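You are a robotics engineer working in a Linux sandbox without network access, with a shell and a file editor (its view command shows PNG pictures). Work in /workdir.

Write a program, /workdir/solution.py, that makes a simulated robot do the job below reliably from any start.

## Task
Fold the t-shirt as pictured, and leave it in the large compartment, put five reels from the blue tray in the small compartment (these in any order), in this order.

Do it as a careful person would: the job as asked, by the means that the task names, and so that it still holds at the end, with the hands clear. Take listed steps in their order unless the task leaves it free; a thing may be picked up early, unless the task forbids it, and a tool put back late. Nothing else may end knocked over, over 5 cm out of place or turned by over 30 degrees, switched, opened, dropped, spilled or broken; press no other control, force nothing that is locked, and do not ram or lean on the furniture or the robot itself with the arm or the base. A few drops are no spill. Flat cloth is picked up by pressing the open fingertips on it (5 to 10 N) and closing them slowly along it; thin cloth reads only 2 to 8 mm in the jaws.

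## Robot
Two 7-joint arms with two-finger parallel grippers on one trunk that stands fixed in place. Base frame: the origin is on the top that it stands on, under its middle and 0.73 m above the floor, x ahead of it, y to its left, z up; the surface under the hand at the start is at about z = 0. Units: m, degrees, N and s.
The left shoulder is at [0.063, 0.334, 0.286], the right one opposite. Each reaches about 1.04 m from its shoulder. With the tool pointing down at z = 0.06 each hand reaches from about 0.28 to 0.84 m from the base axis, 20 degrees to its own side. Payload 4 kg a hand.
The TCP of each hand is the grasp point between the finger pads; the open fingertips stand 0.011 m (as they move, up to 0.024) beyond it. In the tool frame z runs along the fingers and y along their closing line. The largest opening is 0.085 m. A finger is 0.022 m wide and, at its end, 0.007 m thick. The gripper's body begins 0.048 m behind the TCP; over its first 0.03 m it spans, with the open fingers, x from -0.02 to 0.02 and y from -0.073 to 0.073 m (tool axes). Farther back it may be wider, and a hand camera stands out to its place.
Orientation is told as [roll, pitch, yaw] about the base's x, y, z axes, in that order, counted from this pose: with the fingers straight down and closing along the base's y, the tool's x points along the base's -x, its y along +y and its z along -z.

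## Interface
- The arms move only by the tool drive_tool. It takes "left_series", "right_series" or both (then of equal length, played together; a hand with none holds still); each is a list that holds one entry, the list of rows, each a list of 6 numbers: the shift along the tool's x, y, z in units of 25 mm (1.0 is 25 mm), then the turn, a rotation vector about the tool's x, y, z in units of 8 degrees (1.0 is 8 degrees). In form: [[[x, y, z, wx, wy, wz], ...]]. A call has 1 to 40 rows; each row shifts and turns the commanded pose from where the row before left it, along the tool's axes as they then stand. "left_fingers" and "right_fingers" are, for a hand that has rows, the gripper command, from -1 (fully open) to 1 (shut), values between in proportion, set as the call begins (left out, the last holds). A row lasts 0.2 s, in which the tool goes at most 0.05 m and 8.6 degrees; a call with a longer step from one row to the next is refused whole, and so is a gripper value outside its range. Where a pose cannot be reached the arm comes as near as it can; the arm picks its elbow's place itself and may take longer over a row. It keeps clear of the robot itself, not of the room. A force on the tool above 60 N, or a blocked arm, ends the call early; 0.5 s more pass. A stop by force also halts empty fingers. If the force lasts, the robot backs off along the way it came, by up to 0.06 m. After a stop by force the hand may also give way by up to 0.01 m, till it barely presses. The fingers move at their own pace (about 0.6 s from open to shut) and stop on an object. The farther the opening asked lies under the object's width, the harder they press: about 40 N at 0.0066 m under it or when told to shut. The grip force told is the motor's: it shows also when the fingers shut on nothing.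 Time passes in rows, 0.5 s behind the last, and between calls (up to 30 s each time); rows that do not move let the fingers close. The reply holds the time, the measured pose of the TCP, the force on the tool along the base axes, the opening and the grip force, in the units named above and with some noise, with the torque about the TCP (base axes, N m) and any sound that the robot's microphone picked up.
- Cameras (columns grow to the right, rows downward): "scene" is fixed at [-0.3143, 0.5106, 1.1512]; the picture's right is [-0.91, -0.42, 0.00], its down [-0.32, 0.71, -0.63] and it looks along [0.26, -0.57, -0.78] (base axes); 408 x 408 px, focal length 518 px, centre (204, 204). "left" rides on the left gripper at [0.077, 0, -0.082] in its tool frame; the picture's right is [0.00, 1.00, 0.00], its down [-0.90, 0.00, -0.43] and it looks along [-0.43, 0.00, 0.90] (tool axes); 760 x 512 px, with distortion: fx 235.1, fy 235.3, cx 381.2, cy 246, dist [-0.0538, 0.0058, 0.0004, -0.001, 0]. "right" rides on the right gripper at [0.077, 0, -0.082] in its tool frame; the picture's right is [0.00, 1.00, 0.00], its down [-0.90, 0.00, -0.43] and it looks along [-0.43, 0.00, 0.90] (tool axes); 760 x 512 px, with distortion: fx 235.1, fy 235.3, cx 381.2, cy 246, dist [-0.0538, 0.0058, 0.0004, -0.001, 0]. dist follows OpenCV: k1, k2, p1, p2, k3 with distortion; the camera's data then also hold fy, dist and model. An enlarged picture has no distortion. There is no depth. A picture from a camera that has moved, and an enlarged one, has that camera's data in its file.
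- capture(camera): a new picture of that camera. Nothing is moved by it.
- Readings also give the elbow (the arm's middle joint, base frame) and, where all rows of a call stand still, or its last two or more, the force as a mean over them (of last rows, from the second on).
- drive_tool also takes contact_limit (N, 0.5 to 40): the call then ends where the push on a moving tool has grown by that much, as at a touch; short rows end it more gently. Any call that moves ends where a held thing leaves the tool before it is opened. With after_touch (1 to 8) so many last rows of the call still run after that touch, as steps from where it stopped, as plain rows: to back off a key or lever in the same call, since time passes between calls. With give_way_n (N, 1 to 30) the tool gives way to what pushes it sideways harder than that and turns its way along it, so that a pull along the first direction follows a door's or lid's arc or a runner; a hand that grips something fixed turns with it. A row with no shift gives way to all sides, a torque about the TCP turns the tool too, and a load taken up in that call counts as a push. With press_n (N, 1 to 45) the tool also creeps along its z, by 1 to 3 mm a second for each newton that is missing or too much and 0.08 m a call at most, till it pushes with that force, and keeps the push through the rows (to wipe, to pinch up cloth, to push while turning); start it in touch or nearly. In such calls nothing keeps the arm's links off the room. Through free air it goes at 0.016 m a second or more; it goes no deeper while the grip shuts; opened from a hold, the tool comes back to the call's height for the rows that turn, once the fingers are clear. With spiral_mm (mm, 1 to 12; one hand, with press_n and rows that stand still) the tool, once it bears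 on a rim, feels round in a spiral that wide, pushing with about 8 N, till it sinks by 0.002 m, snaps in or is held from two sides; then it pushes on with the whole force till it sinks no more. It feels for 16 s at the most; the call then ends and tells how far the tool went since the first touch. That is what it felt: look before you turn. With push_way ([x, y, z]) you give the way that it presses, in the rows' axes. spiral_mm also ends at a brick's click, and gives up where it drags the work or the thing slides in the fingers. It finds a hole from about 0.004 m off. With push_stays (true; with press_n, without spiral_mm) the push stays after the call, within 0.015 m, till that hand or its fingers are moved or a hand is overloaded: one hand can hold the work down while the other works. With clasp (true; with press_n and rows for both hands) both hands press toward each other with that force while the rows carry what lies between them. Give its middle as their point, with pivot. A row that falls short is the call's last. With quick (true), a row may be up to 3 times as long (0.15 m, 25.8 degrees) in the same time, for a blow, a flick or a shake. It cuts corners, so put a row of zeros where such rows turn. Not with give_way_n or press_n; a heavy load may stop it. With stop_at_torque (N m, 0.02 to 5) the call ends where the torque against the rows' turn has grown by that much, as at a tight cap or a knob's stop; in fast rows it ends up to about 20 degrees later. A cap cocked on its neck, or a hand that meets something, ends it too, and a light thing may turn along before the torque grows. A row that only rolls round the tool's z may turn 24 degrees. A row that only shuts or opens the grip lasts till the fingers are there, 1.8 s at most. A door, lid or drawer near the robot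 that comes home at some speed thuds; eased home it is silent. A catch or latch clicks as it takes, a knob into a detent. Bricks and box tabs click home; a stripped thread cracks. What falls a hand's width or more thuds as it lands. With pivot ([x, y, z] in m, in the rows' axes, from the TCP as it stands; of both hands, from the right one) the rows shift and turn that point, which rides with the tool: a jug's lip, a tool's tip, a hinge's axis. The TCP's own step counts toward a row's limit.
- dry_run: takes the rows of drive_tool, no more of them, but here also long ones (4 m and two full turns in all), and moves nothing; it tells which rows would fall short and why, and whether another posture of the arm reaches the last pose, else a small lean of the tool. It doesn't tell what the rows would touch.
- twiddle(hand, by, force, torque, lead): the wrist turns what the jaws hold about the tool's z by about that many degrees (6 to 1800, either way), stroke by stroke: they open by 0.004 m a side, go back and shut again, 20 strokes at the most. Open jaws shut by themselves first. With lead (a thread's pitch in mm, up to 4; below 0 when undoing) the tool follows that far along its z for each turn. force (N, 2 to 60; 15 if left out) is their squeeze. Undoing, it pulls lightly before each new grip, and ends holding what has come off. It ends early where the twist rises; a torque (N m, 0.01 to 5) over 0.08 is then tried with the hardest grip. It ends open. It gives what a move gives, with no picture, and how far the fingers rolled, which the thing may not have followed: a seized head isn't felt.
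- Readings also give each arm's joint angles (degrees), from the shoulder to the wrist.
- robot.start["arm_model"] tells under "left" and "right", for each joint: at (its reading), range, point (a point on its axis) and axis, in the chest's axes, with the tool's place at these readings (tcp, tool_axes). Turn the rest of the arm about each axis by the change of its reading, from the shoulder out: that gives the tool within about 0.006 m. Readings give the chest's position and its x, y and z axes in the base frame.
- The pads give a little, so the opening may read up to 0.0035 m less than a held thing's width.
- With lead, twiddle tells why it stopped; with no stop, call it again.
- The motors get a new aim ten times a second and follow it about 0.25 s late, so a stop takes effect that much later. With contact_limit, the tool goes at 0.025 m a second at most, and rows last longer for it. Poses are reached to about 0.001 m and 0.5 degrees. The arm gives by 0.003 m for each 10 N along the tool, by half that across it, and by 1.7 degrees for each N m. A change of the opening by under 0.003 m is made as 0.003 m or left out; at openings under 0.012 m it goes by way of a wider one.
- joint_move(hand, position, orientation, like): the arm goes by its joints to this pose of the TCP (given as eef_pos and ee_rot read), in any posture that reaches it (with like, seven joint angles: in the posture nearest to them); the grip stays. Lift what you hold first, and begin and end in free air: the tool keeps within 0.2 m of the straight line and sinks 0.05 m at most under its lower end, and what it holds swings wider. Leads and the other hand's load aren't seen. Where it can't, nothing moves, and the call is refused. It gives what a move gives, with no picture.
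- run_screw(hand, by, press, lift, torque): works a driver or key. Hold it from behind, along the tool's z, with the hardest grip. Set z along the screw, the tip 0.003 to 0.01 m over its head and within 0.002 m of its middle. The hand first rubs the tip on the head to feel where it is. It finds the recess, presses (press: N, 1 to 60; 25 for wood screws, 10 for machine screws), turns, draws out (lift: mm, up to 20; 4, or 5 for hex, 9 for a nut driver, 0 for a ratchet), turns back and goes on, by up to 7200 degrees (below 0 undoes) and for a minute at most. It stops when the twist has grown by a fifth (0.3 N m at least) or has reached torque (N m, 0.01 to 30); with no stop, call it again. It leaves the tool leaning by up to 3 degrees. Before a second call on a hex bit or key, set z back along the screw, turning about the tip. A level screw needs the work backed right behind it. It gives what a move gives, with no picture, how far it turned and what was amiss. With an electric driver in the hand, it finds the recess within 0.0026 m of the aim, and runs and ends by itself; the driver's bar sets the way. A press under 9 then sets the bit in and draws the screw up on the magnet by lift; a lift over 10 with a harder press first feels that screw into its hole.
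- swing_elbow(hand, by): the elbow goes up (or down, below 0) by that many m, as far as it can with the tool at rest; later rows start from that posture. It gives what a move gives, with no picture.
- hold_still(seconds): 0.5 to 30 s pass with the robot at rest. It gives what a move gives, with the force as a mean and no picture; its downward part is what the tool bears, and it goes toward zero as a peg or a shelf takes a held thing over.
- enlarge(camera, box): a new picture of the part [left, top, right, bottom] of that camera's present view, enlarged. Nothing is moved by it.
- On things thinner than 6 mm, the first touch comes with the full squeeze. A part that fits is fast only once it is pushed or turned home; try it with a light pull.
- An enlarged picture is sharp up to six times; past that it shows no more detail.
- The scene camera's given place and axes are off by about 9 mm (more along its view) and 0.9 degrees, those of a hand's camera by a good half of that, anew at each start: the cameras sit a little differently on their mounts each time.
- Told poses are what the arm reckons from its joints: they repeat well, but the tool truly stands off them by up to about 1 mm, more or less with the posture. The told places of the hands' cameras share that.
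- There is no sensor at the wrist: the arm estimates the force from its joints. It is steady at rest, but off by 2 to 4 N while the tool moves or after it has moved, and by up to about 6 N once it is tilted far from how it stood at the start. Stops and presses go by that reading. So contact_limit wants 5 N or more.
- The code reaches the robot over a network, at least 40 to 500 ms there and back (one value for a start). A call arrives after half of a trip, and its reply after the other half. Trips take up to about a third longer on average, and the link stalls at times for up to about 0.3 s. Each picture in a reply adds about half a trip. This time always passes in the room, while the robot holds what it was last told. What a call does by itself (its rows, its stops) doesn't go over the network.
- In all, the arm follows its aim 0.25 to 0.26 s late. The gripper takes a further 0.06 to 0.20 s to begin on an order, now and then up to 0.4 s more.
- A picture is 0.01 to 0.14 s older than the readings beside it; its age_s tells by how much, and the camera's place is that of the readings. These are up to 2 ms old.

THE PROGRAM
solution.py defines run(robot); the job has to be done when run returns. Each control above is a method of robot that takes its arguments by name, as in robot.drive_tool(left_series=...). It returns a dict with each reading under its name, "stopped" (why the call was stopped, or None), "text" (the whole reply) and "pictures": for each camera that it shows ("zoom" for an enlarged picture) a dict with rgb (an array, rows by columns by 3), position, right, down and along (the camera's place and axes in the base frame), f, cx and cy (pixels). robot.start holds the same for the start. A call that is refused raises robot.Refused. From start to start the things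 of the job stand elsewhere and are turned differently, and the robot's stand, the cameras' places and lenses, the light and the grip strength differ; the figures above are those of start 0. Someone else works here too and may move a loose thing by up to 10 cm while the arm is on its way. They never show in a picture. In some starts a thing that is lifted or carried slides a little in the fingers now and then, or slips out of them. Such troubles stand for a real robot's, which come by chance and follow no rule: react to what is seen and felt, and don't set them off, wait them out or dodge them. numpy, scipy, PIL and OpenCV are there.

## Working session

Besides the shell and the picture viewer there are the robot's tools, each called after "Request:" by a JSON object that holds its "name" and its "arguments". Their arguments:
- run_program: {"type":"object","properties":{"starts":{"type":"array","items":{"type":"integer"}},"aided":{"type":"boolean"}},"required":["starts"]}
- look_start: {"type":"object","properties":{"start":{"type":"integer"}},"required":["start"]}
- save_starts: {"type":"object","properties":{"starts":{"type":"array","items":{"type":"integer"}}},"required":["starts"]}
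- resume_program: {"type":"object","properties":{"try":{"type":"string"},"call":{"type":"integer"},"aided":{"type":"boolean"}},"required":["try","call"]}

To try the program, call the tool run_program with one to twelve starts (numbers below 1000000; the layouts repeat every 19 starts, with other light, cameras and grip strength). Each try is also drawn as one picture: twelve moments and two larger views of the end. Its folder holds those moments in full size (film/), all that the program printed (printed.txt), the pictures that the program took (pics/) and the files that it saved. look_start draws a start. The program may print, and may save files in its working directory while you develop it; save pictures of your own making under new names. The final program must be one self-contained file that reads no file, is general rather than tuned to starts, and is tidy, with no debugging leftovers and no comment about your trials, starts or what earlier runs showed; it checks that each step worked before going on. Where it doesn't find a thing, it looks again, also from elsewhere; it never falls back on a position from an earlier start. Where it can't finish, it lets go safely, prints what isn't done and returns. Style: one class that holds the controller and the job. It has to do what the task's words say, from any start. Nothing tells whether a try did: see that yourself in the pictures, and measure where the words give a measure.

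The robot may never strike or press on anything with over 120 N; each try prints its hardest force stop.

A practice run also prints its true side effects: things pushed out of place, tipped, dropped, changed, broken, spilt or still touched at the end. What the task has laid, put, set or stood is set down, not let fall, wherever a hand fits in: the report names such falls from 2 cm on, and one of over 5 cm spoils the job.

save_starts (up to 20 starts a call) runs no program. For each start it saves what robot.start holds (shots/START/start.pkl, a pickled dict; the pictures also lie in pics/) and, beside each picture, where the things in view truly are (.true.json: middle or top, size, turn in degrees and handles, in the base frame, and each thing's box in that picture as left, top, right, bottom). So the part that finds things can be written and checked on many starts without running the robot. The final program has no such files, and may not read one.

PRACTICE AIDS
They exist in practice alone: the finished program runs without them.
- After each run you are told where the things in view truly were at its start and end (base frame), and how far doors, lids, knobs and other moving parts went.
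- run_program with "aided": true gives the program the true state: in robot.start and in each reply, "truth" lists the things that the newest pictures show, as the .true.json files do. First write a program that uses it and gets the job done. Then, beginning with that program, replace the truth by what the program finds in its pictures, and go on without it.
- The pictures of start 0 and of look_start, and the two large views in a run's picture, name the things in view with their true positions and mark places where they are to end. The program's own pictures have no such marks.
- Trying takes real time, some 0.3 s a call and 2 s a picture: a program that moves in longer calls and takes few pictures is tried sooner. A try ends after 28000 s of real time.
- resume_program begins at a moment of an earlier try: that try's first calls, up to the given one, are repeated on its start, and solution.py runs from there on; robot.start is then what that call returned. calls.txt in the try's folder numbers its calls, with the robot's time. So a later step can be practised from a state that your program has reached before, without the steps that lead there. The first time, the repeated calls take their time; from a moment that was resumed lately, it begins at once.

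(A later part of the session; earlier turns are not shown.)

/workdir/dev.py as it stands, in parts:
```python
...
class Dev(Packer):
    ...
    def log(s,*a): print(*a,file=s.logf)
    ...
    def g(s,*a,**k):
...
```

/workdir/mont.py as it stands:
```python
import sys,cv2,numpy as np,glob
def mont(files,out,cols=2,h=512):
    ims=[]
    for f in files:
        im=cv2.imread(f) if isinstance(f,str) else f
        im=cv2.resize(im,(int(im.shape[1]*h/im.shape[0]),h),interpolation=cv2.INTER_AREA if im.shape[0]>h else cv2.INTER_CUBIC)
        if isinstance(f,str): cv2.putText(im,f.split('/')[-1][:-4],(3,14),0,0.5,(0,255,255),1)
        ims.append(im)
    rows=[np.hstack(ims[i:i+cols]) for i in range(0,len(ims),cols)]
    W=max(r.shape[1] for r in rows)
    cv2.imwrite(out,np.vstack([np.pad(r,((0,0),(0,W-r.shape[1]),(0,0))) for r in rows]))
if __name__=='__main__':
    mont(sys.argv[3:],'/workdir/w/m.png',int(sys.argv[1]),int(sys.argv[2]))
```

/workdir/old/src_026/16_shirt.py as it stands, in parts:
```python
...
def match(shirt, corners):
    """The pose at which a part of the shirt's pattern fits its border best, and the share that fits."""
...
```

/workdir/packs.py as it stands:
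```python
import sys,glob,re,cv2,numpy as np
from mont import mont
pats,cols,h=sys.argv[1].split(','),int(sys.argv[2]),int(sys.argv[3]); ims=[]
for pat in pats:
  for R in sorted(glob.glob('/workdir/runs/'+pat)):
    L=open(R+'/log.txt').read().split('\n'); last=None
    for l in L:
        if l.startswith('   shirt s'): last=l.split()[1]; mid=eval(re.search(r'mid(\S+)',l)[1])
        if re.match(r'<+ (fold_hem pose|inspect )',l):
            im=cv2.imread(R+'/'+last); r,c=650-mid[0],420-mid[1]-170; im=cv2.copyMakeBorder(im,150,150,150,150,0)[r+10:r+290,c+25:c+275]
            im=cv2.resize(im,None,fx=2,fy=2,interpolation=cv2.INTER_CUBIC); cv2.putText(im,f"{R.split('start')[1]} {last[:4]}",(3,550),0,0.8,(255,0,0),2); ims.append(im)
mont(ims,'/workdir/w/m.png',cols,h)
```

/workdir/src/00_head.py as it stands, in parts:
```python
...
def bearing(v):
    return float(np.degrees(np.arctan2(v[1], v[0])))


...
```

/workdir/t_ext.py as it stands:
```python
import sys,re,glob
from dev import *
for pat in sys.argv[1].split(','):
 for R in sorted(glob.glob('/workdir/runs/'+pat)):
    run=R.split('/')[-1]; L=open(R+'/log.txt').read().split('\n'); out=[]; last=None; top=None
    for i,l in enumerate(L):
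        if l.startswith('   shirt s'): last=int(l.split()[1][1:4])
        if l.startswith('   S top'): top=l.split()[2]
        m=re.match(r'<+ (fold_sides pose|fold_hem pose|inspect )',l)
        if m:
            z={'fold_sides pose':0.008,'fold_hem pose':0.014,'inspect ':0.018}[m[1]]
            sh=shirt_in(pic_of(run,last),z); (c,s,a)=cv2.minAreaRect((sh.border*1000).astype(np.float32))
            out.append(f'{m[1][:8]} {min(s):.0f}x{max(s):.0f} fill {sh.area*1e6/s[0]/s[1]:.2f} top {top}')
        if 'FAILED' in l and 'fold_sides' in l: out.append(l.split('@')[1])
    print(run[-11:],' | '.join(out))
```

View /workdir/w/o.png

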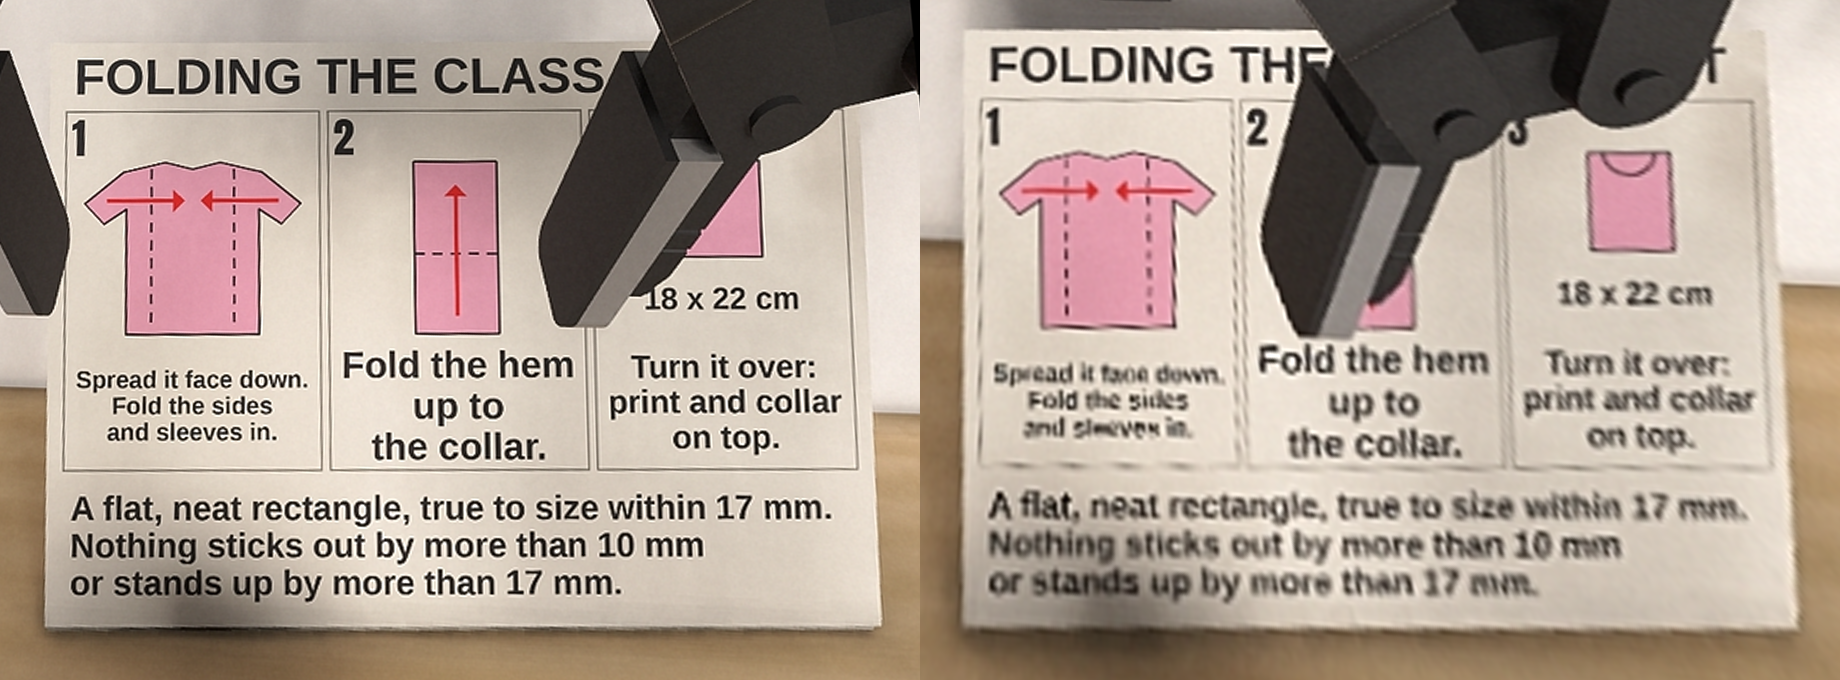

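Request:
{"name": "run_program", "arguments": {"starts": [82,91,92,93,94,95,96,97,98,99,100,101], "aided": true}}

```text
start 82: the program ran to its end; ended at 686 s after 295 calls; force stops 0; side effects: none; picture: runs/032_start82/film.png
truly, at the start (base frame, m): large compartment top [0.223, -0.587, 0.004], turned -96.0 degrees; pink t-shirt middle [0.192, -0.151, 0.032], its own corners (two of the hem, then the upper outer ends) [[0.113, -0.155, 0.001], [0.185, -0.146, 0.001], [0.241, -0.249, 0.001], [0.137, -0.074, 0.001]], the middle of its top edge [0.276, -0.173, 0.005], 21% lying open; reel middle [0.179, 0.182, 0.015], turned 145.0 degrees; small compartment top [0.048, -0.569, 0.004], turned -96.0 degrees; reel middle [0.176, 0.108, 0.015], turned 170.0 degrees; reel middle [0.239, 0.148, 0.015], turned -165.0 degrees; reel middle [0.116, 0.142, 0.015], turned 120.0 degrees; reel middle [0.236, 0.074, 0.015], turned -140.0 degrees; folding leaflet middle [0.518, -0.328, 0.133], turned -99.0 degrees; kit tray middle [0.184, -0.583, 0.011], turned -96.0 degrees
truly, at the end (base frame, m): large compartment top [0.214, -0.584, 0.004], turned -96.0 degrees; pink t-shirt middle [0.215, -0.591, 0.019], its own corners (two of the hem, then the upper outer ends) [[0.121, -0.618, 0.015], [0.126, -0.539, 0.005], [0.211, -0.64, 0.019], [0.202, -0.555, 0.024]], the middle of its top edge [0.108, -0.584, 0.007], 24% lying open; reel middle [0.047, -0.481, 0.015], turned 110.0 degrees; small compartment top [0.039, -0.566, 0.004], turned -96.0 degrees; reel middle [0.041, -0.523, 0.015], turned 104.0 degrees; reel middle [0.037, -0.564, 0.015], turned 163.0 degrees; reel middle [0.031, -0.608, 0.015], turned -171.0 degrees; reel middle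 [0.029, -0.646, 0.015], turned -146.0 degrees; folding leaflet middle [0.52, -0.315, 0.133], turned -91.0 degrees; kit tray middle [0.175, -0.58, 0.011], turned -96.0 degrees; blue tray middle [0.192, 0.136, 0.005], turned -120.0 degrees
truly, parts that move: door lever turns from 0 (shut) to 40 (open) degrees: -0 at the start, -0 to -0 on the way, -0 at the end
[]

start 91: the program ran to its end; ended at 390 s after 177 calls; force stops 0; side effects: kit tray was pushed out of place; picture: runs/032_start91/film.png
truly, at the start (base frame, m): large compartment top [0.186, -0.601, 0.004], turned -89.0 degrees; pink t-shirt middle [0.186, -0.169, 0.032], its own corners (two of the hem, then the upper outer ends) [[0.265, -0.164, 0.001], [0.193, -0.174, 0.001], [0.137, -0.071, 0.001], [0.241, -0.246, 0.001]], the middle of its top edge [0.102, -0.147, 0.005], 20% lying open; reel middle [0.12, 0.141, 0.015], turned 151.0 degrees; small compartment top [0.01, -0.603, 0.004], turned -89.0 degrees; reel middle [0.259, 0.144, 0.015], turned -109.0 degrees; reel middle [0.223, 0.209, 0.015], turned -134.0 degrees; reel middle [0.154, 0.208, 0.015], turned 176.0 degrees; reel middle [0.19, 0.143, 0.015], turned -159.0 degrees; folding leaflet middle [0.509, -0.278, 0.133], turned -85.0 degrees; kit tray middle [0.147, -0.601, 0.011], turned -89.0 degrees
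truly, at the end (base frame, m): large compartment top [0.406, -0.154, 0.004], turned -90.0 degrees; pink t-shirt middle [0.411, -0.154, 0.019], its own corners (two of the hem, then the upper outer ends) [[0.298, -0.198, 0.015], [0.314, -0.088, 0.01], [0.403, -0.202, 0.02], [0.4, -0.115, 0.034]], the middle of its top edge [0.307, -0.17, 0.017], 25% lying open; reel middle [0.12, 0.141, 0.015], turned 151.0 degrees; small compartment top [0.23, -0.155, 0.004], turned -90.0 degrees; reel middle [0.259, 0.144, 0.015], turned -109.0 degrees; reel middle [0.223, 0.209, 0.015], turned -134.0 degrees; reel middle [0.154, 0.208, 0.015], turned 176.0 degrees; reel middle [0.19, 0.143, 0.015], turned -159.0 degrees; kit tray middle [0.367, -0.154, 0.011], turned -90.0 degrees
truly, parts that move: door lever turns from 0 (shut) to 40 (open) degrees: -0 at the start, -0 to -0 on the way, -0 at the end
['something sticks out']

start 92: the program ran to its end; ended at 394 s after 185 calls; force stops 0; side effects: kit tray was pushed out of place; picture: runs/032_start92/film.png
truly, at the start (base frame, m): large compartment top [0.199, -0.579, 0.004], turned -86.0 degrees; pink t-shirt middle [0.192, -0.151, 0.032], its own corners (two of the hem, then the upper outer ends) [[0.113, -0.155, 0.001], [0.185, -0.146, 0.001], [0.241, -0.249, 0.001], [0.137, -0.074, 0.001]], the middle of its top edge [0.276, -0.173, 0.005], 21% lying open; reel middle [0.072, 0.128, 0.015], turned 148.0 degrees; small compartment top [0.024, -0.592, 0.004], turned -86.0 degrees; reel middle [0.109, 0.193, 0.015], turned 173.0 degrees; reel middle [0.141, 0.126, 0.015], turned -162.0 degrees; reel middle [0.178, 0.191, 0.015], turned -137.0 degrees; reel middle [0.21, 0.123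, 0.015], turned -112.0 degrees; folding leaflet middle [0.506, -0.32, 0.133], turned -102.0 degrees; kit tray middle [0.16, -0.582, 0.011], turned -86.0 degrees
truly, at the end (base frame, m): large compartment top [0.407, -0.155, 0.004], turned -90.0 degrees; pink t-shirt middle [0.414, -0.159, 0.018], its own corners (two of the hem, then the upper outer ends) [[0.321, -0.189, 0.012], [0.316, -0.121, 0.007], [0.411, -0.163, 0.012], [0.389, -0.103, 0.024]], the middle of its top edge [0.306, -0.162, 0.006], 25% lying open; reel middle [0.072, 0.128, 0.015], turned 148.0 degrees; small compartment top [0.231, -0.155, 0.004], turned -90.0 degrees; reel middle [0.109, 0.193, 0.015], turned 173.0 degrees; reel middle [0.141, 0.126, 0.015], turned -162.0 degrees; reel middle [0.178, 0.191, 0.015], turned -137.0 degrees; reel middle [0.21, 0.123, 0.015], turned -112.0 degrees; kit tray middle [0.368, -0.155, 0.011], turned -90.0 degrees
truly, parts that move: door lever turns from 0 (shut) to 40 (open) degrees: -0 at the start, -0 to -0 on the way, -0 at the end
[]

start 93: the program ran to its end; ended at 753 s after 273 calls; force stops 0; side effects: kit tray was pushed out of place; picture: runs/032_start93/film.png
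truly, at the start (base frame, m): large compartment top [0.261, -0.566, 0.004], turned -82.0 degrees; pink t-shirt middle [0.192, -0.151, 0.032], its own corners (two of the hem, then the upper outer ends) [[0.113, -0.155, 0.001], [0.185, -0.146, 0.001], [0.241, -0.249, 0.001], [0.137, -0.074, 0.001]], the middle of its top edge [0.276, -0.173, 0.005], 21% lying open; reel middle [0.183, 0.122, 0.015], turned 180.0 degrees; small compartment top [0.087, -0.591, 0.004], turned -82.0 degrees; reel middle [0.238, 0.172, 0.015], turned -155.0 degrees; reel middle [0.118, 0.146, 0.015], turned 130.0 degrees; reel middle [0.173, 0.196, 0.015], turned 155.0 degrees; reel middle [0.248, 0.099, 0.015], turned -130.0 degrees; folding leaflet middle [0.456, -0.146, 0.133], turned -90.0 degrees; blue tray middle [0.194, 0.153, 0.005], turned -110.0 degrees; kit tray middle [0.222, -0.571, 0.011], turned -82.0 degrees
truly, at the end (base frame, m): large compartment top [0.405, -0.155, 0.004], turned -90.0 degrees; pink t-shirt middle [0.413, -0.157, 0.021], its own corners (two of the hem, then the upper outer ends) [[0.308, -0.197, 0.023], [0.322, -0.119, 0.013], [0.408, -0.192, 0.017], [0.414, -0.131, 0.026]], the middle of its top edge [0.306, -0.18, 0.018], 23% lying open; reel middle [0.183, 0.122, 0.015], turned 180.0 degrees; small compartment top [0.229, -0.156, 0.004], turned -90.0 degrees; reel middle [0.238, 0.172, 0.015], turned -155.0 degrees; reel middle [0.118, 0.146, 0.015], turned 130.0 degrees; reel middle [0.173, 0.196, 0.015], turned 155.0 degrees; reel middle [0.248, 0.099, 0.015], turned -130.0 degrees; kit tray middle [0.366, -0.155, 0.011], turned -90.0 degrees
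truly, parts that move: door lever turns from 0 (shut) to 40 (open) degrees: -0 at the start, -0 to -0 on the way, -0 at the end
['something sticks out']

start 94: the program ran to its end; ended at 476 s after 206 calls; force stops 0; side effects: kit tray was pushed out of place; picture: runs/032_start94/film.png
truly, at the start (base frame, m): large compartment top [0.267, -0.583, 0.004], turned -79.0 degrees; pink t-shirt middle [0.192, -0.151, 0.032], its own corners (two of the hem, then the upper outer ends) [[0.113, -0.155, 0.001], [0.185, -0.146, 0.001], [0.241, -0.249, 0.001], [0.137, -0.074, 0.001]], the middle of its top edge [0.276, -0.173, 0.005], 21% lying open; reel middle [0.222, 0.189, 0.015], turned -126.0 degrees; small compartment top [0.094, -0.617, 0.004], turned -79.0 degrees; reel middle [0.266, 0.129, 0.015], turned -101.0 degrees; reel middle [0.154, 0.179, 0.015], turned -176.0 degrees; reel middle [0.198, 0.119, 0.015], turned -151.0 degrees; reel middle [0.129, 0.108, 0.015], turned 159.0 degrees; folding leaflet middle [0.496, -0.149, 0.133], turned -105.0 degrees; blue tray middle [0.193, 0.151, 0.005], turned -81.0 degrees; kit tray middle [0.228, -0.591, 0.011], turned -79.0 degrees
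truly, at the end (base frame, m): large compartment top [0.41, -0.154, 0.004], turned -90.0 degrees; pink t-shirt middle [0.408, -0.156, 0.019], its own corners (two of the hem, then the upper outer ends) [[0.316, -0.193, 0.014], [0.317, -0.116, 0.011], [0.382, -0.194, 0.02], [0.408, -0.136, 0.021]], the middle of its top edge [0.304, -0.163, 0.008], 25% lying open; reel middle [0.222, 0.189, 0.015], turned -126.0 degrees; small compartment top [0.234, -0.155, 0.004], turned -90.0 degrees; reel middle [0.266, 0.129, 0.015], turned -101.0 degrees; reel middle [0.154, 0.179, 0.015], turned -176.0 degrees; reel middle [0.198, 0.119, 0.015], turned -151.0 degrees; reel middle [0.129, 0.108, 0.015], turned 159.0 degrees; kit tray middle [0.371, -0.154, 0.011], turned -90.0 degrees
['something sticks out']

start 95: the program ran to its end; ended at 381 s after 176 calls; force stops 0; side effects: kit tray was pushed out of place; picture: runs/032_start95/film.png
truly, at the start (base frame, m): large compartment top [0.187, -0.588, 0.004], turned -92.0 degrees; pink t-shirt middle [0.192, -0.151, 0.032], its own corners (two of the hem, then the upper outer ends) [[0.113, -0.155, 0.001], [0.185, -0.146, 0.001], [0.241, -0.249, 0.001], [0.137, -0.074, 0.001]], the middle of its top edge [0.276, -0.173, 0.005], 21% lying open; reel middle [0.089, 0.185, 0.015], turned 173.0 degrees; reel middle [0.053, 0.12, 0.015], turned 148.0 degrees; reel middle [0.159, 0.183, 0.015], turned -137.0 degrees; reel middle [0.192, 0.116, 0.015], turned -112.0 degrees; reel middle [0.122, 0.118, 0.015], turned -162.0 degrees; folding leaflet middle [0.509, -0.284, 0.133], turned -86.0 degrees; kit tray middle [0.148, -0.587, 0.011], turned -92.0 degrees
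truly, at the end (base frame, m): large compartment top [0.411, -0.155, 0.004], turned -90.0 degrees; pink t-shirt middle [0.415, -0.16, 0.018], its own corners (two of the hem, then the upper outer ends) [[0.311, -0.205, 0.014], [0.319, -0.12, 0.009], [0.408, -0.202, 0.02], [0.423, -0.152, 0.022]], the middle of its top edge [0.304, -0.183, 0.012], 26% lying open; reel middle [0.089, 0.185, 0.015], turned 173.0 degrees; small compartment top [0.235, -0.156, 0.004], turned -90.0 degrees; reel middle [0.053, 0.12, 0.015], turned 148.0 degrees; reel middle [0.159, 0.183, 0.015], turned -137.0 degrees; reel middle [0.192, 0.116, 0.015], turned -112.0 degrees; reel middle [0.122, 0.118, 0.015], turned -162.0 degrees; kit tray middle [0.372, -0.155, 0.011], turned -90.0 degrees
truly, parts that move: door lever turns from 0 (shut) to 40 (open) degrees: -0 at the start, -0 to -0 on the way, -0 at the end
['something sticks out']

start 96: the program ran to its end; ended at 385 s after 175 calls; force stops 0; side effects: kit tray was pushed out of place; picture: runs/032_start96/film.png
truly, at the start (base frame, m): large compartment top [0.274, -0.602, 0.004], turned -100.0 degrees; pink t-shirt middle [0.186, -0.169, 0.032], its own corners (two of the hem, then the upper outer ends) [[0.265, -0.165, 0.001], [0.193, -0.174, 0.001], [0.137, -0.071, 0.001], [0.241, -0.246, 0.001]], the middle of its top edge [0.102, -0.147, 0.005], 20% lying open; reel middle [0.122, 0.089, 0.015], turned 155.0 degrees; small compartment top [0.101, -0.571, 0.004], turned -100.0 degrees; reel middle [0.22, 0.165, 0.015], turned -130.0 degrees; reel middle [0.151, 0.158, 0.015], turned -180.0 degrees; reel middle [0.26, 0.102, 0.015], turned -105.0 degrees; reel middle [0.191,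 0.096, 0.015], turned -155.0 degrees; folding leaflet middle [0.467, -0.178, 0.133], turned -90.0 degrees; blue tray middle [0.188, 0.129, 0.005], turned -85.0 degrees; kit tray middle [0.236, -0.595, 0.011], turned -100.0 degrees
truly, at the end (base frame, m): large compartment top [0.409, -0.154, 0.004], turned -90.0 degrees; pink t-shirt middle [0.416, -0.16, 0.019], its own corners (two of the hem, then the upper outer ends) [[0.321, -0.189, 0.013], [0.327, -0.098, 0.013], [0.409, -0.217, 0.02], [0.377, -0.115, 0.034]], the middle of its top edge [0.308, -0.178, 0.008], 25% lying open; reel middle [0.122, 0.089, 0.015], turned 155.0 degrees; small compartment top [0.233, -0.154, 0.004], turned -90.0 degrees; reel middle [0.22, 0.165, 0.015], turned -130.0 degrees; reel middle [0.151, 0.158, 0.015], turned -180.0 degrees; reel middle [0.26, 0.102, 0.015], turned -105.0 degrees; reel middle [0.191, 0.096, 0.015], turned -155.0 degrees; kit tray middle [0.37, -0.154, 0.011], turned -90.0 degrees
['something sticks out']

start 97: the program ran to its end; ended at 642 s after 263 calls; force stops 0; side effects: kit tray was pushed out of place; picture: runs/032_start97/film.png
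truly, at the start (base frame, m): large compartment top [0.199, -0.581, 0.004], turned -98.0 degrees; pink t-shirt middle [0.192, -0.151, 0.032], its own corners (two of the hem, then the upper outer ends) [[0.113, -0.155, 0.001], [0.185, -0.146, 0.001], [0.241, -0.249, 0.001], [0.137, -0.074, 0.001]], the middle of its top edge [0.276, -0.173, 0.005], 21% lying open; reel middle [0.212, 0.081, 0.015], turned -163.0 degrees; small compartment top [0.025, -0.557, 0.004], turned -98.0 degrees; reel middle [0.143, 0.084, 0.015], turned 147.0 degrees; reel middle [0.25, 0.145, 0.015], turned -138.0 degrees; reel middle [0.181, 0.148, 0.015], turned 172.0 degrees; reel middle [0.281, 0.077, 0.015], turned -113.0 degrees; folding leaflet middle [0.526, -0.262, 0.133], turned -88.0 degrees; blue tray middle [0.214, 0.114, 0.005], turned -93.0 degrees; kit tray middle [0.16, -0.575, 0.011], turned -98.0 degrees
truly, at the end (base frame, m): large compartment top [0.408, -0.155, 0.004], turned -90.0 degrees; pink t-shirt middle [0.42, -0.16, 0.019], its own corners (two of the hem, then the upper outer ends) [[0.315, -0.205, 0.011], [0.317, -0.123, 0.011], [0.415, -0.206, 0.018], [0.426, -0.151, 0.02]], the middle of its top edge [0.309, -0.167, 0.008], 25% lying open; reel middle [0.212, 0.081, 0.015], turned -163.0 degrees; small compartment top [0.232, -0.154, 0.004], turned -90.0 degrees; reel middle [0.143, 0.084, 0.015], turned 147.0 degrees; reel middle [0.25, 0.145, 0.015], turned -138.0 degrees; reel middle [0.181, 0.148, 0.015], turned 172.0 degrees; reel middle [0.281, 0.077, 0.015], turned -113.0 degrees; kit tray middle [0.369, -0.154, 0.011], turned -90.0 degrees
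[]

start 98: the program ran to its end; ended at 403 s after 177 calls; force stops 0; side effects: kit tray was pushed out of place; picture: runs/032_start98/film.png
truly, at the start (base frame, m): large compartment top [0.233, -0.529, 0.004], turned -82.0 degrees; pink t-shirt middle [0.186, -0.169, 0.032], its own corners (two of the hem, then the upper outer ends) [[0.265, -0.164, 0.001], [0.193, -0.174, 0.001], [0.137, -0.071, 0.001], [0.241, -0.246, 0.001]], the middle of its top edge [0.102, -0.147, 0.005], 20% lying open; reel middle [0.061, 0.152, 0.015], turned 136.0 degrees; reel middle [0.11, 0.208, 0.015], turned 161.0 degrees; reel middle [0.177, 0.191, 0.015], turned -149.0 degrees; reel middle [0.195, 0.119, 0.015], turned -124.0 degrees; reel middle [0.128, 0.135, 0.015], turned -174.0 degrees; folding leaflet middle [0.525, -0.19, 0.133], turned -88.0 degrees; kit tray middle [0.194, -0.535, 0.011], turned -82.0 degrees
truly, at the end (base frame, m): large compartment top [0.408, -0.155, 0.004], turned -90.0 degrees; pink t-shirt middle [0.41, -0.161, 0.019], its own corners (two of the hem, then the upper outer ends) [[0.314, -0.207, 0.007], [0.314, -0.11, 0.01], [0.4, -0.194, 0.015], [0.402, -0.176, 0.027]], the middle of its top edge [0.309, -0.183, 0.012], 25% lying open; reel middle [0.061, 0.152, 0.015], turned 136.0 degrees; small compartment top [0.232, -0.155, 0.004], turned -90.0 degrees; reel middle [0.11, 0.208, 0.015], turned 161.0 degrees; reel middle [0.177, 0.191, 0.015], turned -149.0 degrees; reel middle [0.195, 0.119, 0.015], turned -124.0 degrees; reel middle [0.128, 0.135, 0.015], turned -174.0 degrees; kit tray middle [0.369, -0.155, 0.011], turned -90.0 degrees
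['something sticks out']

start 99: the program ran to its end; ended at 434 s after 179 calls; force stops 0; side effects: kit tray was pushed out of place; picture: runs/032_start99/film.png
truly, at the start (base frame, m): large compartment top [0.245, -0.592, 0.004], turned -90.0 degrees; pink t-shirt middle [0.186, -0.169, 0.032], its own corners (two of the hem, then the upper outer ends) [[0.265, -0.165, 0.001], [0.193, -0.174, 0.001], [0.137, -0.071, 0.001], [0.241, -0.246, 0.001]], the middle of its top edge [0.102, -0.147, 0.005], 20% lying open; reel middle [0.232, 0.114, 0.015], turned -110.0 degrees; small compartment top [0.069, -0.592, 0.004], turned -90.0 degrees; reel middle [0.163, 0.114, 0.015], turned -160.0 degrees; reel middle [0.128, 0.18, 0.015], turned 175.0 degrees; reel middle [0.198, 0.18, 0.015], turned -135.0 degrees; folding leaflet middle [0.518, -0.234, 0.133], turned -98.0 degrees; blue tray middle [0.163, 0.147, 0.005], turned -90.0 degrees; kit tray middle [0.206, -0.592, 0.011], turned -90.0 degrees
truly, at the end (base frame, m): large compartment top [0.409, -0.154, 0.004], turned -90.0 degrees; pink t-shirt middle [0.422, -0.152, 0.017], its own corners (two of the hem, then the upper outer ends) [[0.314, -0.196, 0.014], [0.316, -0.119, 0.012], [0.429, -0.194, 0.019], [0.398, -0.101, 0.019]], the middle of its top edge [0.308, -0.155, 0.012], 26% lying open; reel middle [0.232, 0.114, 0.015], turned -110.0 degrees; small compartment top [0.233, -0.155, 0.004], turned -90.0 degrees; reel middle [0.163, 0.114, 0.015], turned -160.0 degrees; reel middle [0.128, 0.18, 0.015], turned 175.0 degrees; reel middle [0.094, 0.114, 0.015], turned 150.0 degrees; reel middle [0.198, 0.18, 0.015], turned -135.0 degrees; kit tray middle [0.37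, -0.154, 0.011], turned -90.0 degrees
truly, parts that move: door lever turns from 0 (shut) to 40 (open) degrees: -0 at the start, -0 to -0 on the way, -0 at the end
[]

start 100: the program ran to its end; ended at 434 s after 177 calls; force stops 0; side effects: kit tray was pushed out of place; picture: runs/032_start100/film.png
truly, at the start (base frame, m): large compartment top [0.212, -0.538, 0.004], turned -85.0 degrees; pink t-shirt middle [0.192, -0.151, 0.032], its own corners (two of the hem, then the upper outer ends) [[0.113, -0.155, 0.001], [0.185, -0.146, 0.001], [0.241, -0.249, 0.001], [0.137, -0.074, 0.001]], the middle of its top edge [0.276, -0.173, 0.005], 21% lying open; reel middle [0.092, 0.211, 0.015], turned 166.0 degrees; small compartment top [0.036, -0.553, 0.004], turned -85.0 degrees; reel middle [0.16, 0.2, 0.015], turned -144.0 degrees; reel middle [0.184, 0.13, 0.015], turned -119.0 degrees; reel middle [0.115, 0.14, 0.015], turned -169.0 degrees; reel middle [0.047, 0.151, 0.015], turned 141.0 degrees; folding leaflet middle [0.489, -0.298, 0.133], turned -85.0 degrees; blue tray middle [0.121, 0.173, 0.005], turned -99.0 degrees; kit tray middle [0.173, -0.541, 0.011], turned -85.0 degrees
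truly, at the end (base frame, m): large compartment top [0.407, -0.155, 0.004], turned -90.0 degrees; pink t-shirt middle [0.407, -0.152, 0.018], its own corners (two of the hem, then the upper outer ends) [[0.306, -0.199, 0.008], [0.309, -0.088, 0.012], [0.389, -0.195, 0.02], [0.41, -0.137, 0.016]], the middle of its top edge [0.299, -0.16, 0.007], 26% lying open; reel middle [0.092, 0.211, 0.015], turned 166.0 degrees; small compartment top [0.231, -0.155, 0.004], turned -90.0 degrees; reel middle [0.16, 0.2, 0.015], turned -144.0 degrees; reel middle [0.184, 0.13, 0.015], turned -119.0 degrees; reel middle [0.115, 0.14, 0.015], turned -169.0 degrees; reel middle [0.047, 0.151, 0.015], turned 141.0 degrees; kit tray middle [0.368, -0.155, 0.011], turned -90.0 degrees
[]

start 101: the program ran to its end; ended at 406 s after 186 calls; force stops 0; side effects: kit tray was pushed out of place; picture: runs/032_start101/film.png
truly, at the start (base frame, m): large compartment top [0.223, -0.587, 0.004], turned -96.0 degrees; pink t-shirt middle [0.192, -0.151, 0.032], its own corners (two of the hem, then the upper outer ends) [[0.113, -0.155, 0.001], [0.185, -0.146, 0.001], [0.241, -0.249, 0.001], [0.137, -0.074, 0.001]], the middle of its top edge [0.276, -0.173, 0.005], 21% lying open; reel middle [0.179, 0.182, 0.015], turned 145.0 degrees; reel middle [0.176, 0.108, 0.015], turned 170.0 degrees; reel middle [0.239, 0.148, 0.015], turned -165.0 degrees; reel middle [0.116, 0.142, 0.015], turned 120.0 degrees; reel middle [0.236, 0.074, 0.015], turned -140.0 degrees; folding leaflet middle [0.518, -0.328, 0.133], turned -99.0 degrees; kit tray middle [0.185, -0.583, 0.011], turned -96.0 degrees
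truly, at the end (base frame, m): large compartment top [0.41, -0.154, 0.004], turned -90.0 degrees; pink t-shirt middle [0.418, -0.159, 0.018], its own corners (two of the hem, then the upper outer ends) [[0.322, -0.194, 0.01], [0.33, -0.105, 0.01], [0.428, -0.176, 0.023], [0.393, -0.112, 0.017]], the middle of its top edge [0.308, -0.177, 0.006], 25% lying open; reel middle [0.179, 0.182, 0.015], turned 145.0 degrees; small compartment top [0.234, -0.154, 0.004], turned -90.0 degrees; reel middle [0.176, 0.108, 0.015], turned 170.0 degrees; reel middle [0.239, 0.148, 0.015], turned -165.0 degrees; reel middle [0.116, 0.142, 0.015], turned 120.0 degrees; reel middle [0.236, 0.074, 0.015], turned -140.0 degrees; kit tray middle [0.371, -0.154, 0.011], turned -90.0 degrees
truly, parts that move: door lever turns from 0 (shut) to 40 (open) degrees: -0 at the start, -0 to -0 on the way, -0 at the end
['something sticks out']
```

```bash
cd /workdir && python packs.py '032_*' 8 260 && python t_ext.py '032_*' && python t_flap.py '032_*' v; grep -H FAILED runs/032_*/log.txt | cut -c1-170; grep -H -E '^<+ inspect' -B1 runs/032_*/log.txt | grep measure | cut -c6-220
```

```text
32_start100 fold_sid 175x440 fill 0.93 top 41 | fold_hem 173x220 fill 0.94 top 43 | inspect  190x222 fill 0.88 top 38
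32_start101 fold_sid 168x437 fill 0.95 top 48 | fold_hem 171x217 fill 0.94 top 43 | inspect  196x230 fill 0.83 top 44
032_start82 fold_sid 166x435 fill 0.95 top 41 | fold_hem 168x215 fill 0.96 top 39 | inspect  184x222 fill 0.85 top 44
032_start91 fold_sid 174x437 fill 0.92 top 40 | fold_hem 177x227 fill 0.90 top 41 | inspect  196x214 fill 0.87 top 42
032_start92 fold_sid 167x434 fill 0.95 top 37 | fold_hem 173x223 fill 0.89 top 46 | inspect  177x224 fill 0.91 top 42
032_start93 fold_sid 168x435 fill 0.94 top 41 | fold_hem 172x215 fill 0.92 top 40 | inspect  174x221 fill 0.87 top 48
032_start94 fold_sid 168x437 fill 0.93 top 46 | fold_hem 173x210 fill 0.95 top 42 | inspect  191x214 fill 0.86 top 42
032_start95 fold_sid 171x439 fill 0.94 top 42 | fold_hem 173x213 fill 0.95 top 46 | inspect  193x230 fill 0.84 top 41
032_start96 fold_sid 172x439 fill 0.95 top 34 | fold_hem 184x215 fill 0.88 top 49 | inspect  194x219 fill 0.85 top 43
032_start97 fold_sid 170x434 fill 0.95 top 37 | fold_hem 169x220 fill 0.93 top 45 | inspect  184x221 fill 0.89 top 42
032_start98 fold_sid 167x437 fill 0.94 top 47 | fold_hem 167x219 fill 0.94 top 44 | inspect  195x218 fill 0.83 top 44
032_start99 fold_sid 173x438 fill 0.94 top 37 | fold_hem 177x219 fill 0.94 top 37 | inspect  183x223 fill 0.93 top 38
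strip hemR hemL slL slR neck | widths | near slant, far slant, turn
[[ -2 -31   7  27 326 -38 297  16 427 -11 176 172 170 166 162  -4   5   0]
 [ -1 -21   8  27 293 -15 316  46 423   4 166 168 166 166 161  -3  -5   1]
 [  5 -30  19  18 313 -51 315  32 426   8 166 167 163 160 153  -1 -13   1]
 [ -1 -26   3  28 322 -39 309  46 420  -3 168 172 165 168 168  -8  -4   5]
 [  3 -12   0  18 296  -6 315  54 422   3 167 164 162 167 162   0  -5  -1]
 [  5  -5  14   4 305 -24 299  28 423  -2 152 164 162 169 161  -4   3   1]
 [  2 -24   8  21 326 -40 291  20 420   0 164 170 164 156 163  -7 -11   1]
 [ -1 -24   5  17 314 -40 288   3 425  -4 173 173 169 163 164  -3  -4   0]
 [  5 -22   4  20 330 -46 331  56 427   5 172 173 169 168 166  -1  -9   1]
 [  6 -33   3  31 324 -44 290   7 424  -3 168 170 165 164 160  -1  -2  -1]
 [ -3 -20   5  23 320 -31 311 -16 422  -6 166 167 166 160 159  -5  -1   1]
 [  2 -25   5  18 317 -38 320  51 424   0 163 170 170 170 171  -4  -5   2]]
mean [  2 -23   7  21 316 -34 307  28 424  -1 167 169 166 165 162  -3  -4   1]
sd   [ 3  8  5  7 12 13 13 22  2  5  6  3  3  4  4  2  5  2]
packet hemR hemL slL slR neck | widths | near slant, far slant, turn
[[222 -25 218  33  96 -41  67  15 193 -12 173 168 165 167 171   0   9  -3]
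 [214 -35 219  20  69 -17  93  42 194  -2 170 170 170 170 158  -4   5  -1]
 [214 -26 214  15  84 -56  87  27 195   1 169 167 169 166 162  -1  -4  -3]
 [226 -22 219  33  88 -44  77  43 185  -8 168 172 174 177 164   5   5   5]
 [207 -13 225  20  76  -5  92  55 196   0 172 171 170 167 161  -7 -14  -4]
 [216  -3 187  23  88 -32  71  28 188  -5 172 171 171 162 142   2 -15   2]
 [207 -19 208  24 112 -42  69  17 196  -5 168 168 168 170 165  -4  -4  -3]
 [216 -27 213  17  90 -38  63   3 194  -5 172 170 168 169 165   0  -4  -3]
 [206 -13 201  49 101 -49 107  52 197  -3 168 168 175 175 164  -8 -15  -3]
 [213 -39 219  17  98 -48  60   5 190  -2 170 168 166 166 162   0  -6  -2]
 [223 -11 213  27  92 -36  83 -20 193 -13 163 164 164 166 154  -5   8   2]
 [220 -27 215  19  84 -40  85  51 188   4 176 176 176 171 169   2   7  -2]]
mean [215 -22 213  25  90 -37  80  26 192  -4 170 169 170 169 161  -2  -2  -1]
sd   [ 6 10 10  9 11 13 14 22  4  5  3  3  4  4  7  4  9  3]
tray hemR hemL slL slR neck | widths | near slant, far slant, turn
[[  9 -47  12  64  92 -44 113  14   2  -8 179 181 177 170 172  -5  -1   0]
 [ 14 -29  28  59 121 -18  90  48   1 -11 174 188 178 167 168   2  -3   4]
 [ 18 -35  17  44 108 -51  93  34   5  -2 180 178 167 157 162   5   3   2]
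 [ -6 -38  16  71  99 -48 100  39   4 -10 186 192 174 170 171  -3   0   3]
 [ 14 -24  15  44 106  -6  89  56   1   4 171 173 171 168 169   6   1   5]
 [  1 -27  23  49 101 -32 113  28   1 -10 161 175 166 159 164  -1 -12   5]
 [ 13 -32  19  45  79 -37 108  19   3  -1 175 185 168 160 166   4   1   4]
 [  8 -39  22  46 105 -42 124   7   3 -16 171 189 179 166 166  -4  -6   4]
 [ 13 -17  31  73  97 -56  78  49   1  -4 169 187 177 171 166   5  -4   7]
 [  5 -40  11  41 105 -47 119   8   1  -2 172 179 171 159 160  -1  -6   3]
 [  9 -45  14  52  95 -36  98 -18   5 -20 196 185 173 161 155   0  -2   3]
 [  6 -40  10  37 121 -41  92  53   1   1 175 183 180 174 174   2  -4   2]]
mean [  9 -34  18  52 102 -38 102  28   2  -7 176 183 173 165 166   1  -3   4]
sd   [ 6  8  6 11 11 14 13 22  2  7  9  6  5  5  5  4  4  2]
032_start100/log.txt-<<< measure_packet pose[0.297,-0.152,0.399] w[179,188,181,178,177,174,170,166,172] near[-3,-2,2,3,2,0,-4,-6,2] far[209,212,212,213,213,213,213,213,210]
032_start101/log.txt-<<< measure_packet pose[0.306,-0.166,3.788] w[174,196,188,185,178,172,167,164,168] near[0,1,3,2,1,-5,-13,-9,-2] far[207,210,211,212,212,214,214,213,210]
032_start82/log.txt-<<< measure_packet pose[0.302,-0.164,1.966] w[180,180,178,173,167,161,157,155,162] near[2,-3,3,5,4,0,-7,-16,-3] far[206,207,207,208,208,207,207,204,203]
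032_start91/log.txt-<<< measure_packet pose[0.302,-0.160,3.190] w[186,196,192,182,174,173,170,171,171] near[-1,-1,0,4,5,3,0,-2,2] far[203,205,206,207,207,207,207,205,203]
032_start92/log.txt-<<< measure_packet pose[0.305,-0.166,4.674] w[171,176,173,172,171,171,168,169,169] near[0,-7,-3,1,2,2,0,-12,-6] far[207,209,208,209,209,209,210,209,206]
032_start93/log.txt-<<< measure_packet pose[0.304,-0.170,5.498] w[161,164,175,169,166,164,159,158,164] near[2,-4,-4,0,2,1,-5,-2,3] far[197,200,202,206,209,210,212,213,209]
032_start94/log.txt-<<< measure_packet pose[0.301,-0.162,3.759] w[175,191,185,177,168,162,160,163,166] near[-1,-7,0,2,2,1,2,-2,-5] far[205,206,206,207,208,207,208,206,204]
032_start95/log.txt-<<< measure_packet pose[0.300,-0.167,3.841] w[171,195,189,184,179,171,166,164,166] near[-2,1,1,1,0,-3,-12,-2,2] far[209,210,212,213,213,215,216,216,215]
032_start96/log.txt-<<< measure_packet pose[0.306,-0.174,7.348] w[169,190,187,183,177,173,171,166,166] near[1,-6,-1,0,1,1,0,-3,-4] far[204,206,208,209,210,212,212,211,208]
032_start97/log.txt-<<< measure_packet pose[0.308,-0.165,3.147] w[172,184,179,175,171,166,159,165,160] near[0,-6,-2,1,2,1,-1,-7,1] far[208,207,208,211,213,214,215,215,214]
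032_start98/log.txt-<<< measure_packet pose[0.303,-0.163,2.987] w[196,193,185,178,173,167,161,158,155] near[0,3,3,3,2,-2,-10,-4,0] far[203,205,206,207,207,208,208,207,205]
032_start99/log.txt-<<< measure_packet pose[0.307,-0.156,1.512] w[175,184,183,181,180,176,174,176,174] near[2,-8,-2,0,2,0,-1,-5,0] far[211,212,214,214,215,215,216,216,215]
```

View /workdir/w/m.png

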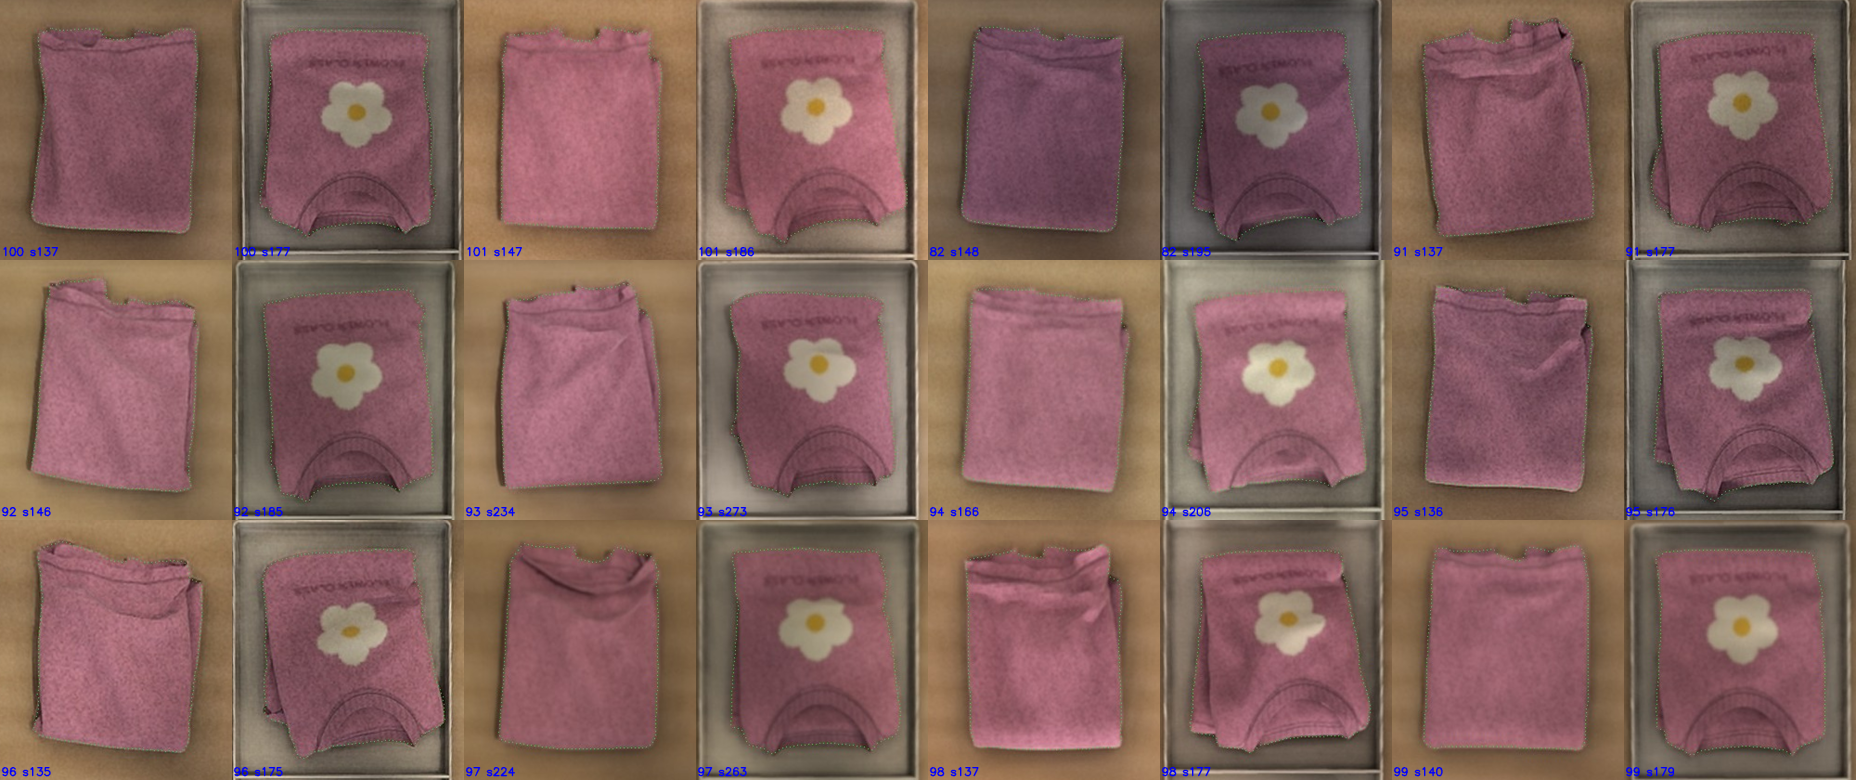

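```bash
cd /workdir && cat > t_turn.py <<'E'
import sys,re,glob
from dev import *
np.set_printoptions(linewidth=200,suppress=True)
for pat in sys.argv[1].split(','):
  A=[]
  for R in sorted(glob.glob('/workdir/runs/'+pat)):
    L=open(R+'/log.txt').read().split('\n'); on=0; H={}; rows=[]; S=None
    for i,l in enumerate(L):
        if l.startswith('   S top'):
            m=re.match(r'   S top (\S+) own (\S+) neck (\S+)',l); S=np.array(eval(m[2])+[eval(m[3])])/1000
        if re.match(r'>+ turn_into_tray',l): on=1; rows=[]
        if on==1 and re.match(r'<+ measure_packet',l): on=2
        m=re.match(r'#\d+ \S+ ([lr]) (\[\S+\]) (\[\S+\]) F(\S+) g(\S+)',l)
        if on==2 and m:
            rot=rpy(*eval(m[3])); H[m[1]]=(np.array(eval(m[2]))/1000+TIPS*rot[:,2],float(m[5]),eval(m[4])[2])
            if m[1]=='r' and 'l' in H and np.linalg.norm(H['l'][0]-H['r'][0])<0.15:
                if L[i+1].startswith('   S top'):
                    m=re.match(r'   S top (\S+) own (\S+) neck (\S+)',L[i+1]); S=np.array(eval(m[2])+[eval(m[3])])/1000
                mid=(H['l'][0]+H['r'][0])/2; p=np.r_[mid[:2],bearing(H['l'][0]-H['r'][0])-90]
                o=own(p,S[:,:2])*1000
                rows.append([mid[2]*1000,(H['l'][0][2]-H['r'][0][2])*1000,H['l'][1],H['r'][1],H['l'][2],H['r'][2],*o[0],S[0,2]*1000,*o[1],S[1,2]*1000,*o[4],S[4,2]*1000,o[4,1]-(o[0,1]+o[1,1])/2])
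        if on==2 and re.match(r'>+ slide_tray',l):
            on=0
            if len(rows)>=8: A.append(np.array(rows)[[0,1,2,3,4,-2,-1]])
  A=np.array(A); print(pat,len(A),'z dz gl gr Fl Fr | hemR | hemL | neck | offset')
  print(A.mean(0).round(1)); print('neck y',A[:,:,13].T.round().astype(int),'offset',A[:,:,15].T.round().astype(int),sep='\n')
E
python t_turn.py '028_*,032_*'
```

```text
028_* 16 z dz gl gr Fl Fr | hemR | hemL | neck | offset
[[  49.6   -0.6   45.1   45.4    0.4    0.4  197.4  -23.2    3.9  186.9   33.3    6.2  189.1   -3.5    2.4   -8.5]
 [   7.2   -0.3   45.1   45.4    1.2    1.2  194.4  -23.1    4.   184.1   33.3    6.4  186.4   -3.4    2.4   -8.5]
 [   7.5    0.2    7.2    8.1    5.2    6.5  178.4  -27.7    4.8  171.9   34.1    7.2  177.1   -5.     2.1   -8.1]
 [ 242.     0.5    6.9    7.4   -0.2   -0.4   24.3  -37.9   60.5   22.7   42.3   65.     4.9   -8.5   48.8  -10.7]
 [ 245.4    0.5    6.9    7.4    0.    -0.4   16.6  -38.4   63.7   13.7   42.8   67.4   -5.6   -8.5   51.8  -10.6]
 [  20.    -0.2   25.2   25.     0.7    0.6 -152.5  -46.2   10.4 -146.5   52.6   10.4 -168.4  -11.5    7.2  -14.7]
 [  90.1   -0.5   40.2   40.    -0.2    0.2 -180.7  -46.2   10.4 -174.5   52.7   10.7 -196.9  -11.5    7.2  -14.8]]
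neck y
[[-11  -3  -3   4 -12  -5 -25  -3   5  -8 -17  16  -6   7   0   5]
 [ -9  -5  -2   3 -14  -2 -21   3   3  -6 -15  10 -11  10   1   2]
 [ -9  -6  -5   2 -11 -11 -24  -2   9 -13 -17  12 -10  11   0  -4]
 [-18 -11 -11 -13 -20  -9 -19  -4   3 -18 -18  15 -19  12   2 -10]
 [-16 -10 -14  -6 -16  -9 -21  -4   4 -19 -22  12 -14   9   3 -12]
 [-20 -10 -15 -21 -18  -9 -23 -10  -3 -20 -19  14 -18   7  -6 -14]
 [-20  -8 -17 -22 -17 -10 -23 -10  -6 -21 -19  14 -16   8  -4 -14]]
offset
[[-25  -6 -23   7 -18  -7 -26   0  12 -12 -26   4 -15   8  -3  -6]
 [-25  -6 -22   7 -18  -7 -26   0  12 -12 -26   4 -15   8  -3  -6]
 [-21  -8 -21   6 -14 -12 -22   0  13 -13 -25   5 -16   5  -6  -2]
 [-18  -7 -32 -10 -12  -9 -10  -4   8 -21 -17   3 -16   1 -11 -16]
 [-16  -5 -35  -8 -11  -9 -11  -5   9 -22 -19   2 -14   2 -10 -17]
 [-29  -8 -38 -13 -17 -17  -9  -9   4 -29 -19   1 -14  -5 -14 -20]
 [-29  -8 -39 -13 -17 -18  -9  -9   4 -29 -19   1 -14  -5 -13 -20]]
032_* 12 z dz gl gr Fl Fr | hemR | hemL | neck | offset
[[  49.7   -0.5   45.1   45.4    0.1    0.4  200.9  -23.1    2.   198.6   23.3    3.8  178.2   -5.5    2.1   -5.6]
 [   7.3   -0.2   45.1   45.4    0.2    1.2  198.5  -22.3    2.   195.8   24.     3.9  175.7   -4.7    2.1   -5.5]
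 [   7.2    0.3    7.     8.     4.3    6.4  183.6  -27.2    2.2  181.2   24.4    4.2  166.3   -7.1    2.    -5.7]
 [ 242.3    0.6    6.7    7.5   -0.6    0.    18.   -37.6   52.3   18.    34.9   53.3   -4.1  -12.1   58.1  -10.7]
 [ 245.5    0.3    6.7    7.5   -0.9   -0.2   13.6  -38.6   55.7   14.5   35.7   56.3   -7.   -11.9   61.7  -10.4]
 [  19.8    0.1   25.    25.     0.2    0.5 -161.2  -44.7   13.  -157.5   42.2   10.2 -168.9  -17.8   10.3  -16.5]
 [  89.9   -0.4   40.2   40.2   -0.2    0.1 -189.7  -44.8   13.1 -185.8   42.1   10.2 -197.3  -17.7   10.2  -16.3]]
neck y
[[-12  -2   0  -7   0  -8  -7  -7  -7  -5 -14   3]
 [-12  -3  -2 -10  -1  -8  -4  -5  -2  -2 -12   4]
 [-13  -7   0 -12   0  -9  -6 -12  -9  -1 -20   3]
 [-11 -17 -11 -16  -8 -11  -5 -16 -20  -9 -22   1]
 [ -8 -22  -9 -16  -7 -11  -4 -17 -18  -7 -23   0]
 [ -7 -27 -14 -18 -12 -25 -11 -27 -25 -13 -30  -5]
 [ -6 -26 -13 -18 -10 -25 -12 -25 -25 -15 -32  -4]]
offset
[[-17   5   7 -14  -3 -15  -7   0 -20   9 -21   8]
 [-16   5   7 -13  -3 -15  -7   0 -20  10 -21   8]
 [-16   4   7 -15  -6 -14  -5   1 -20   6 -17   8]
 [-18 -20  -3 -19 -11 -14  -4  -8 -25   5 -19   6]
 [-17 -21  -2 -18  -9 -13  -2  -9 -24   6 -20   6]
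 [-16 -28  -8 -27  -8 -23  -8 -20 -35  -3 -25   2]
 [-16 -27  -7 -27  -7 -22  -9 -20 -35  -3 -25   3]]
```

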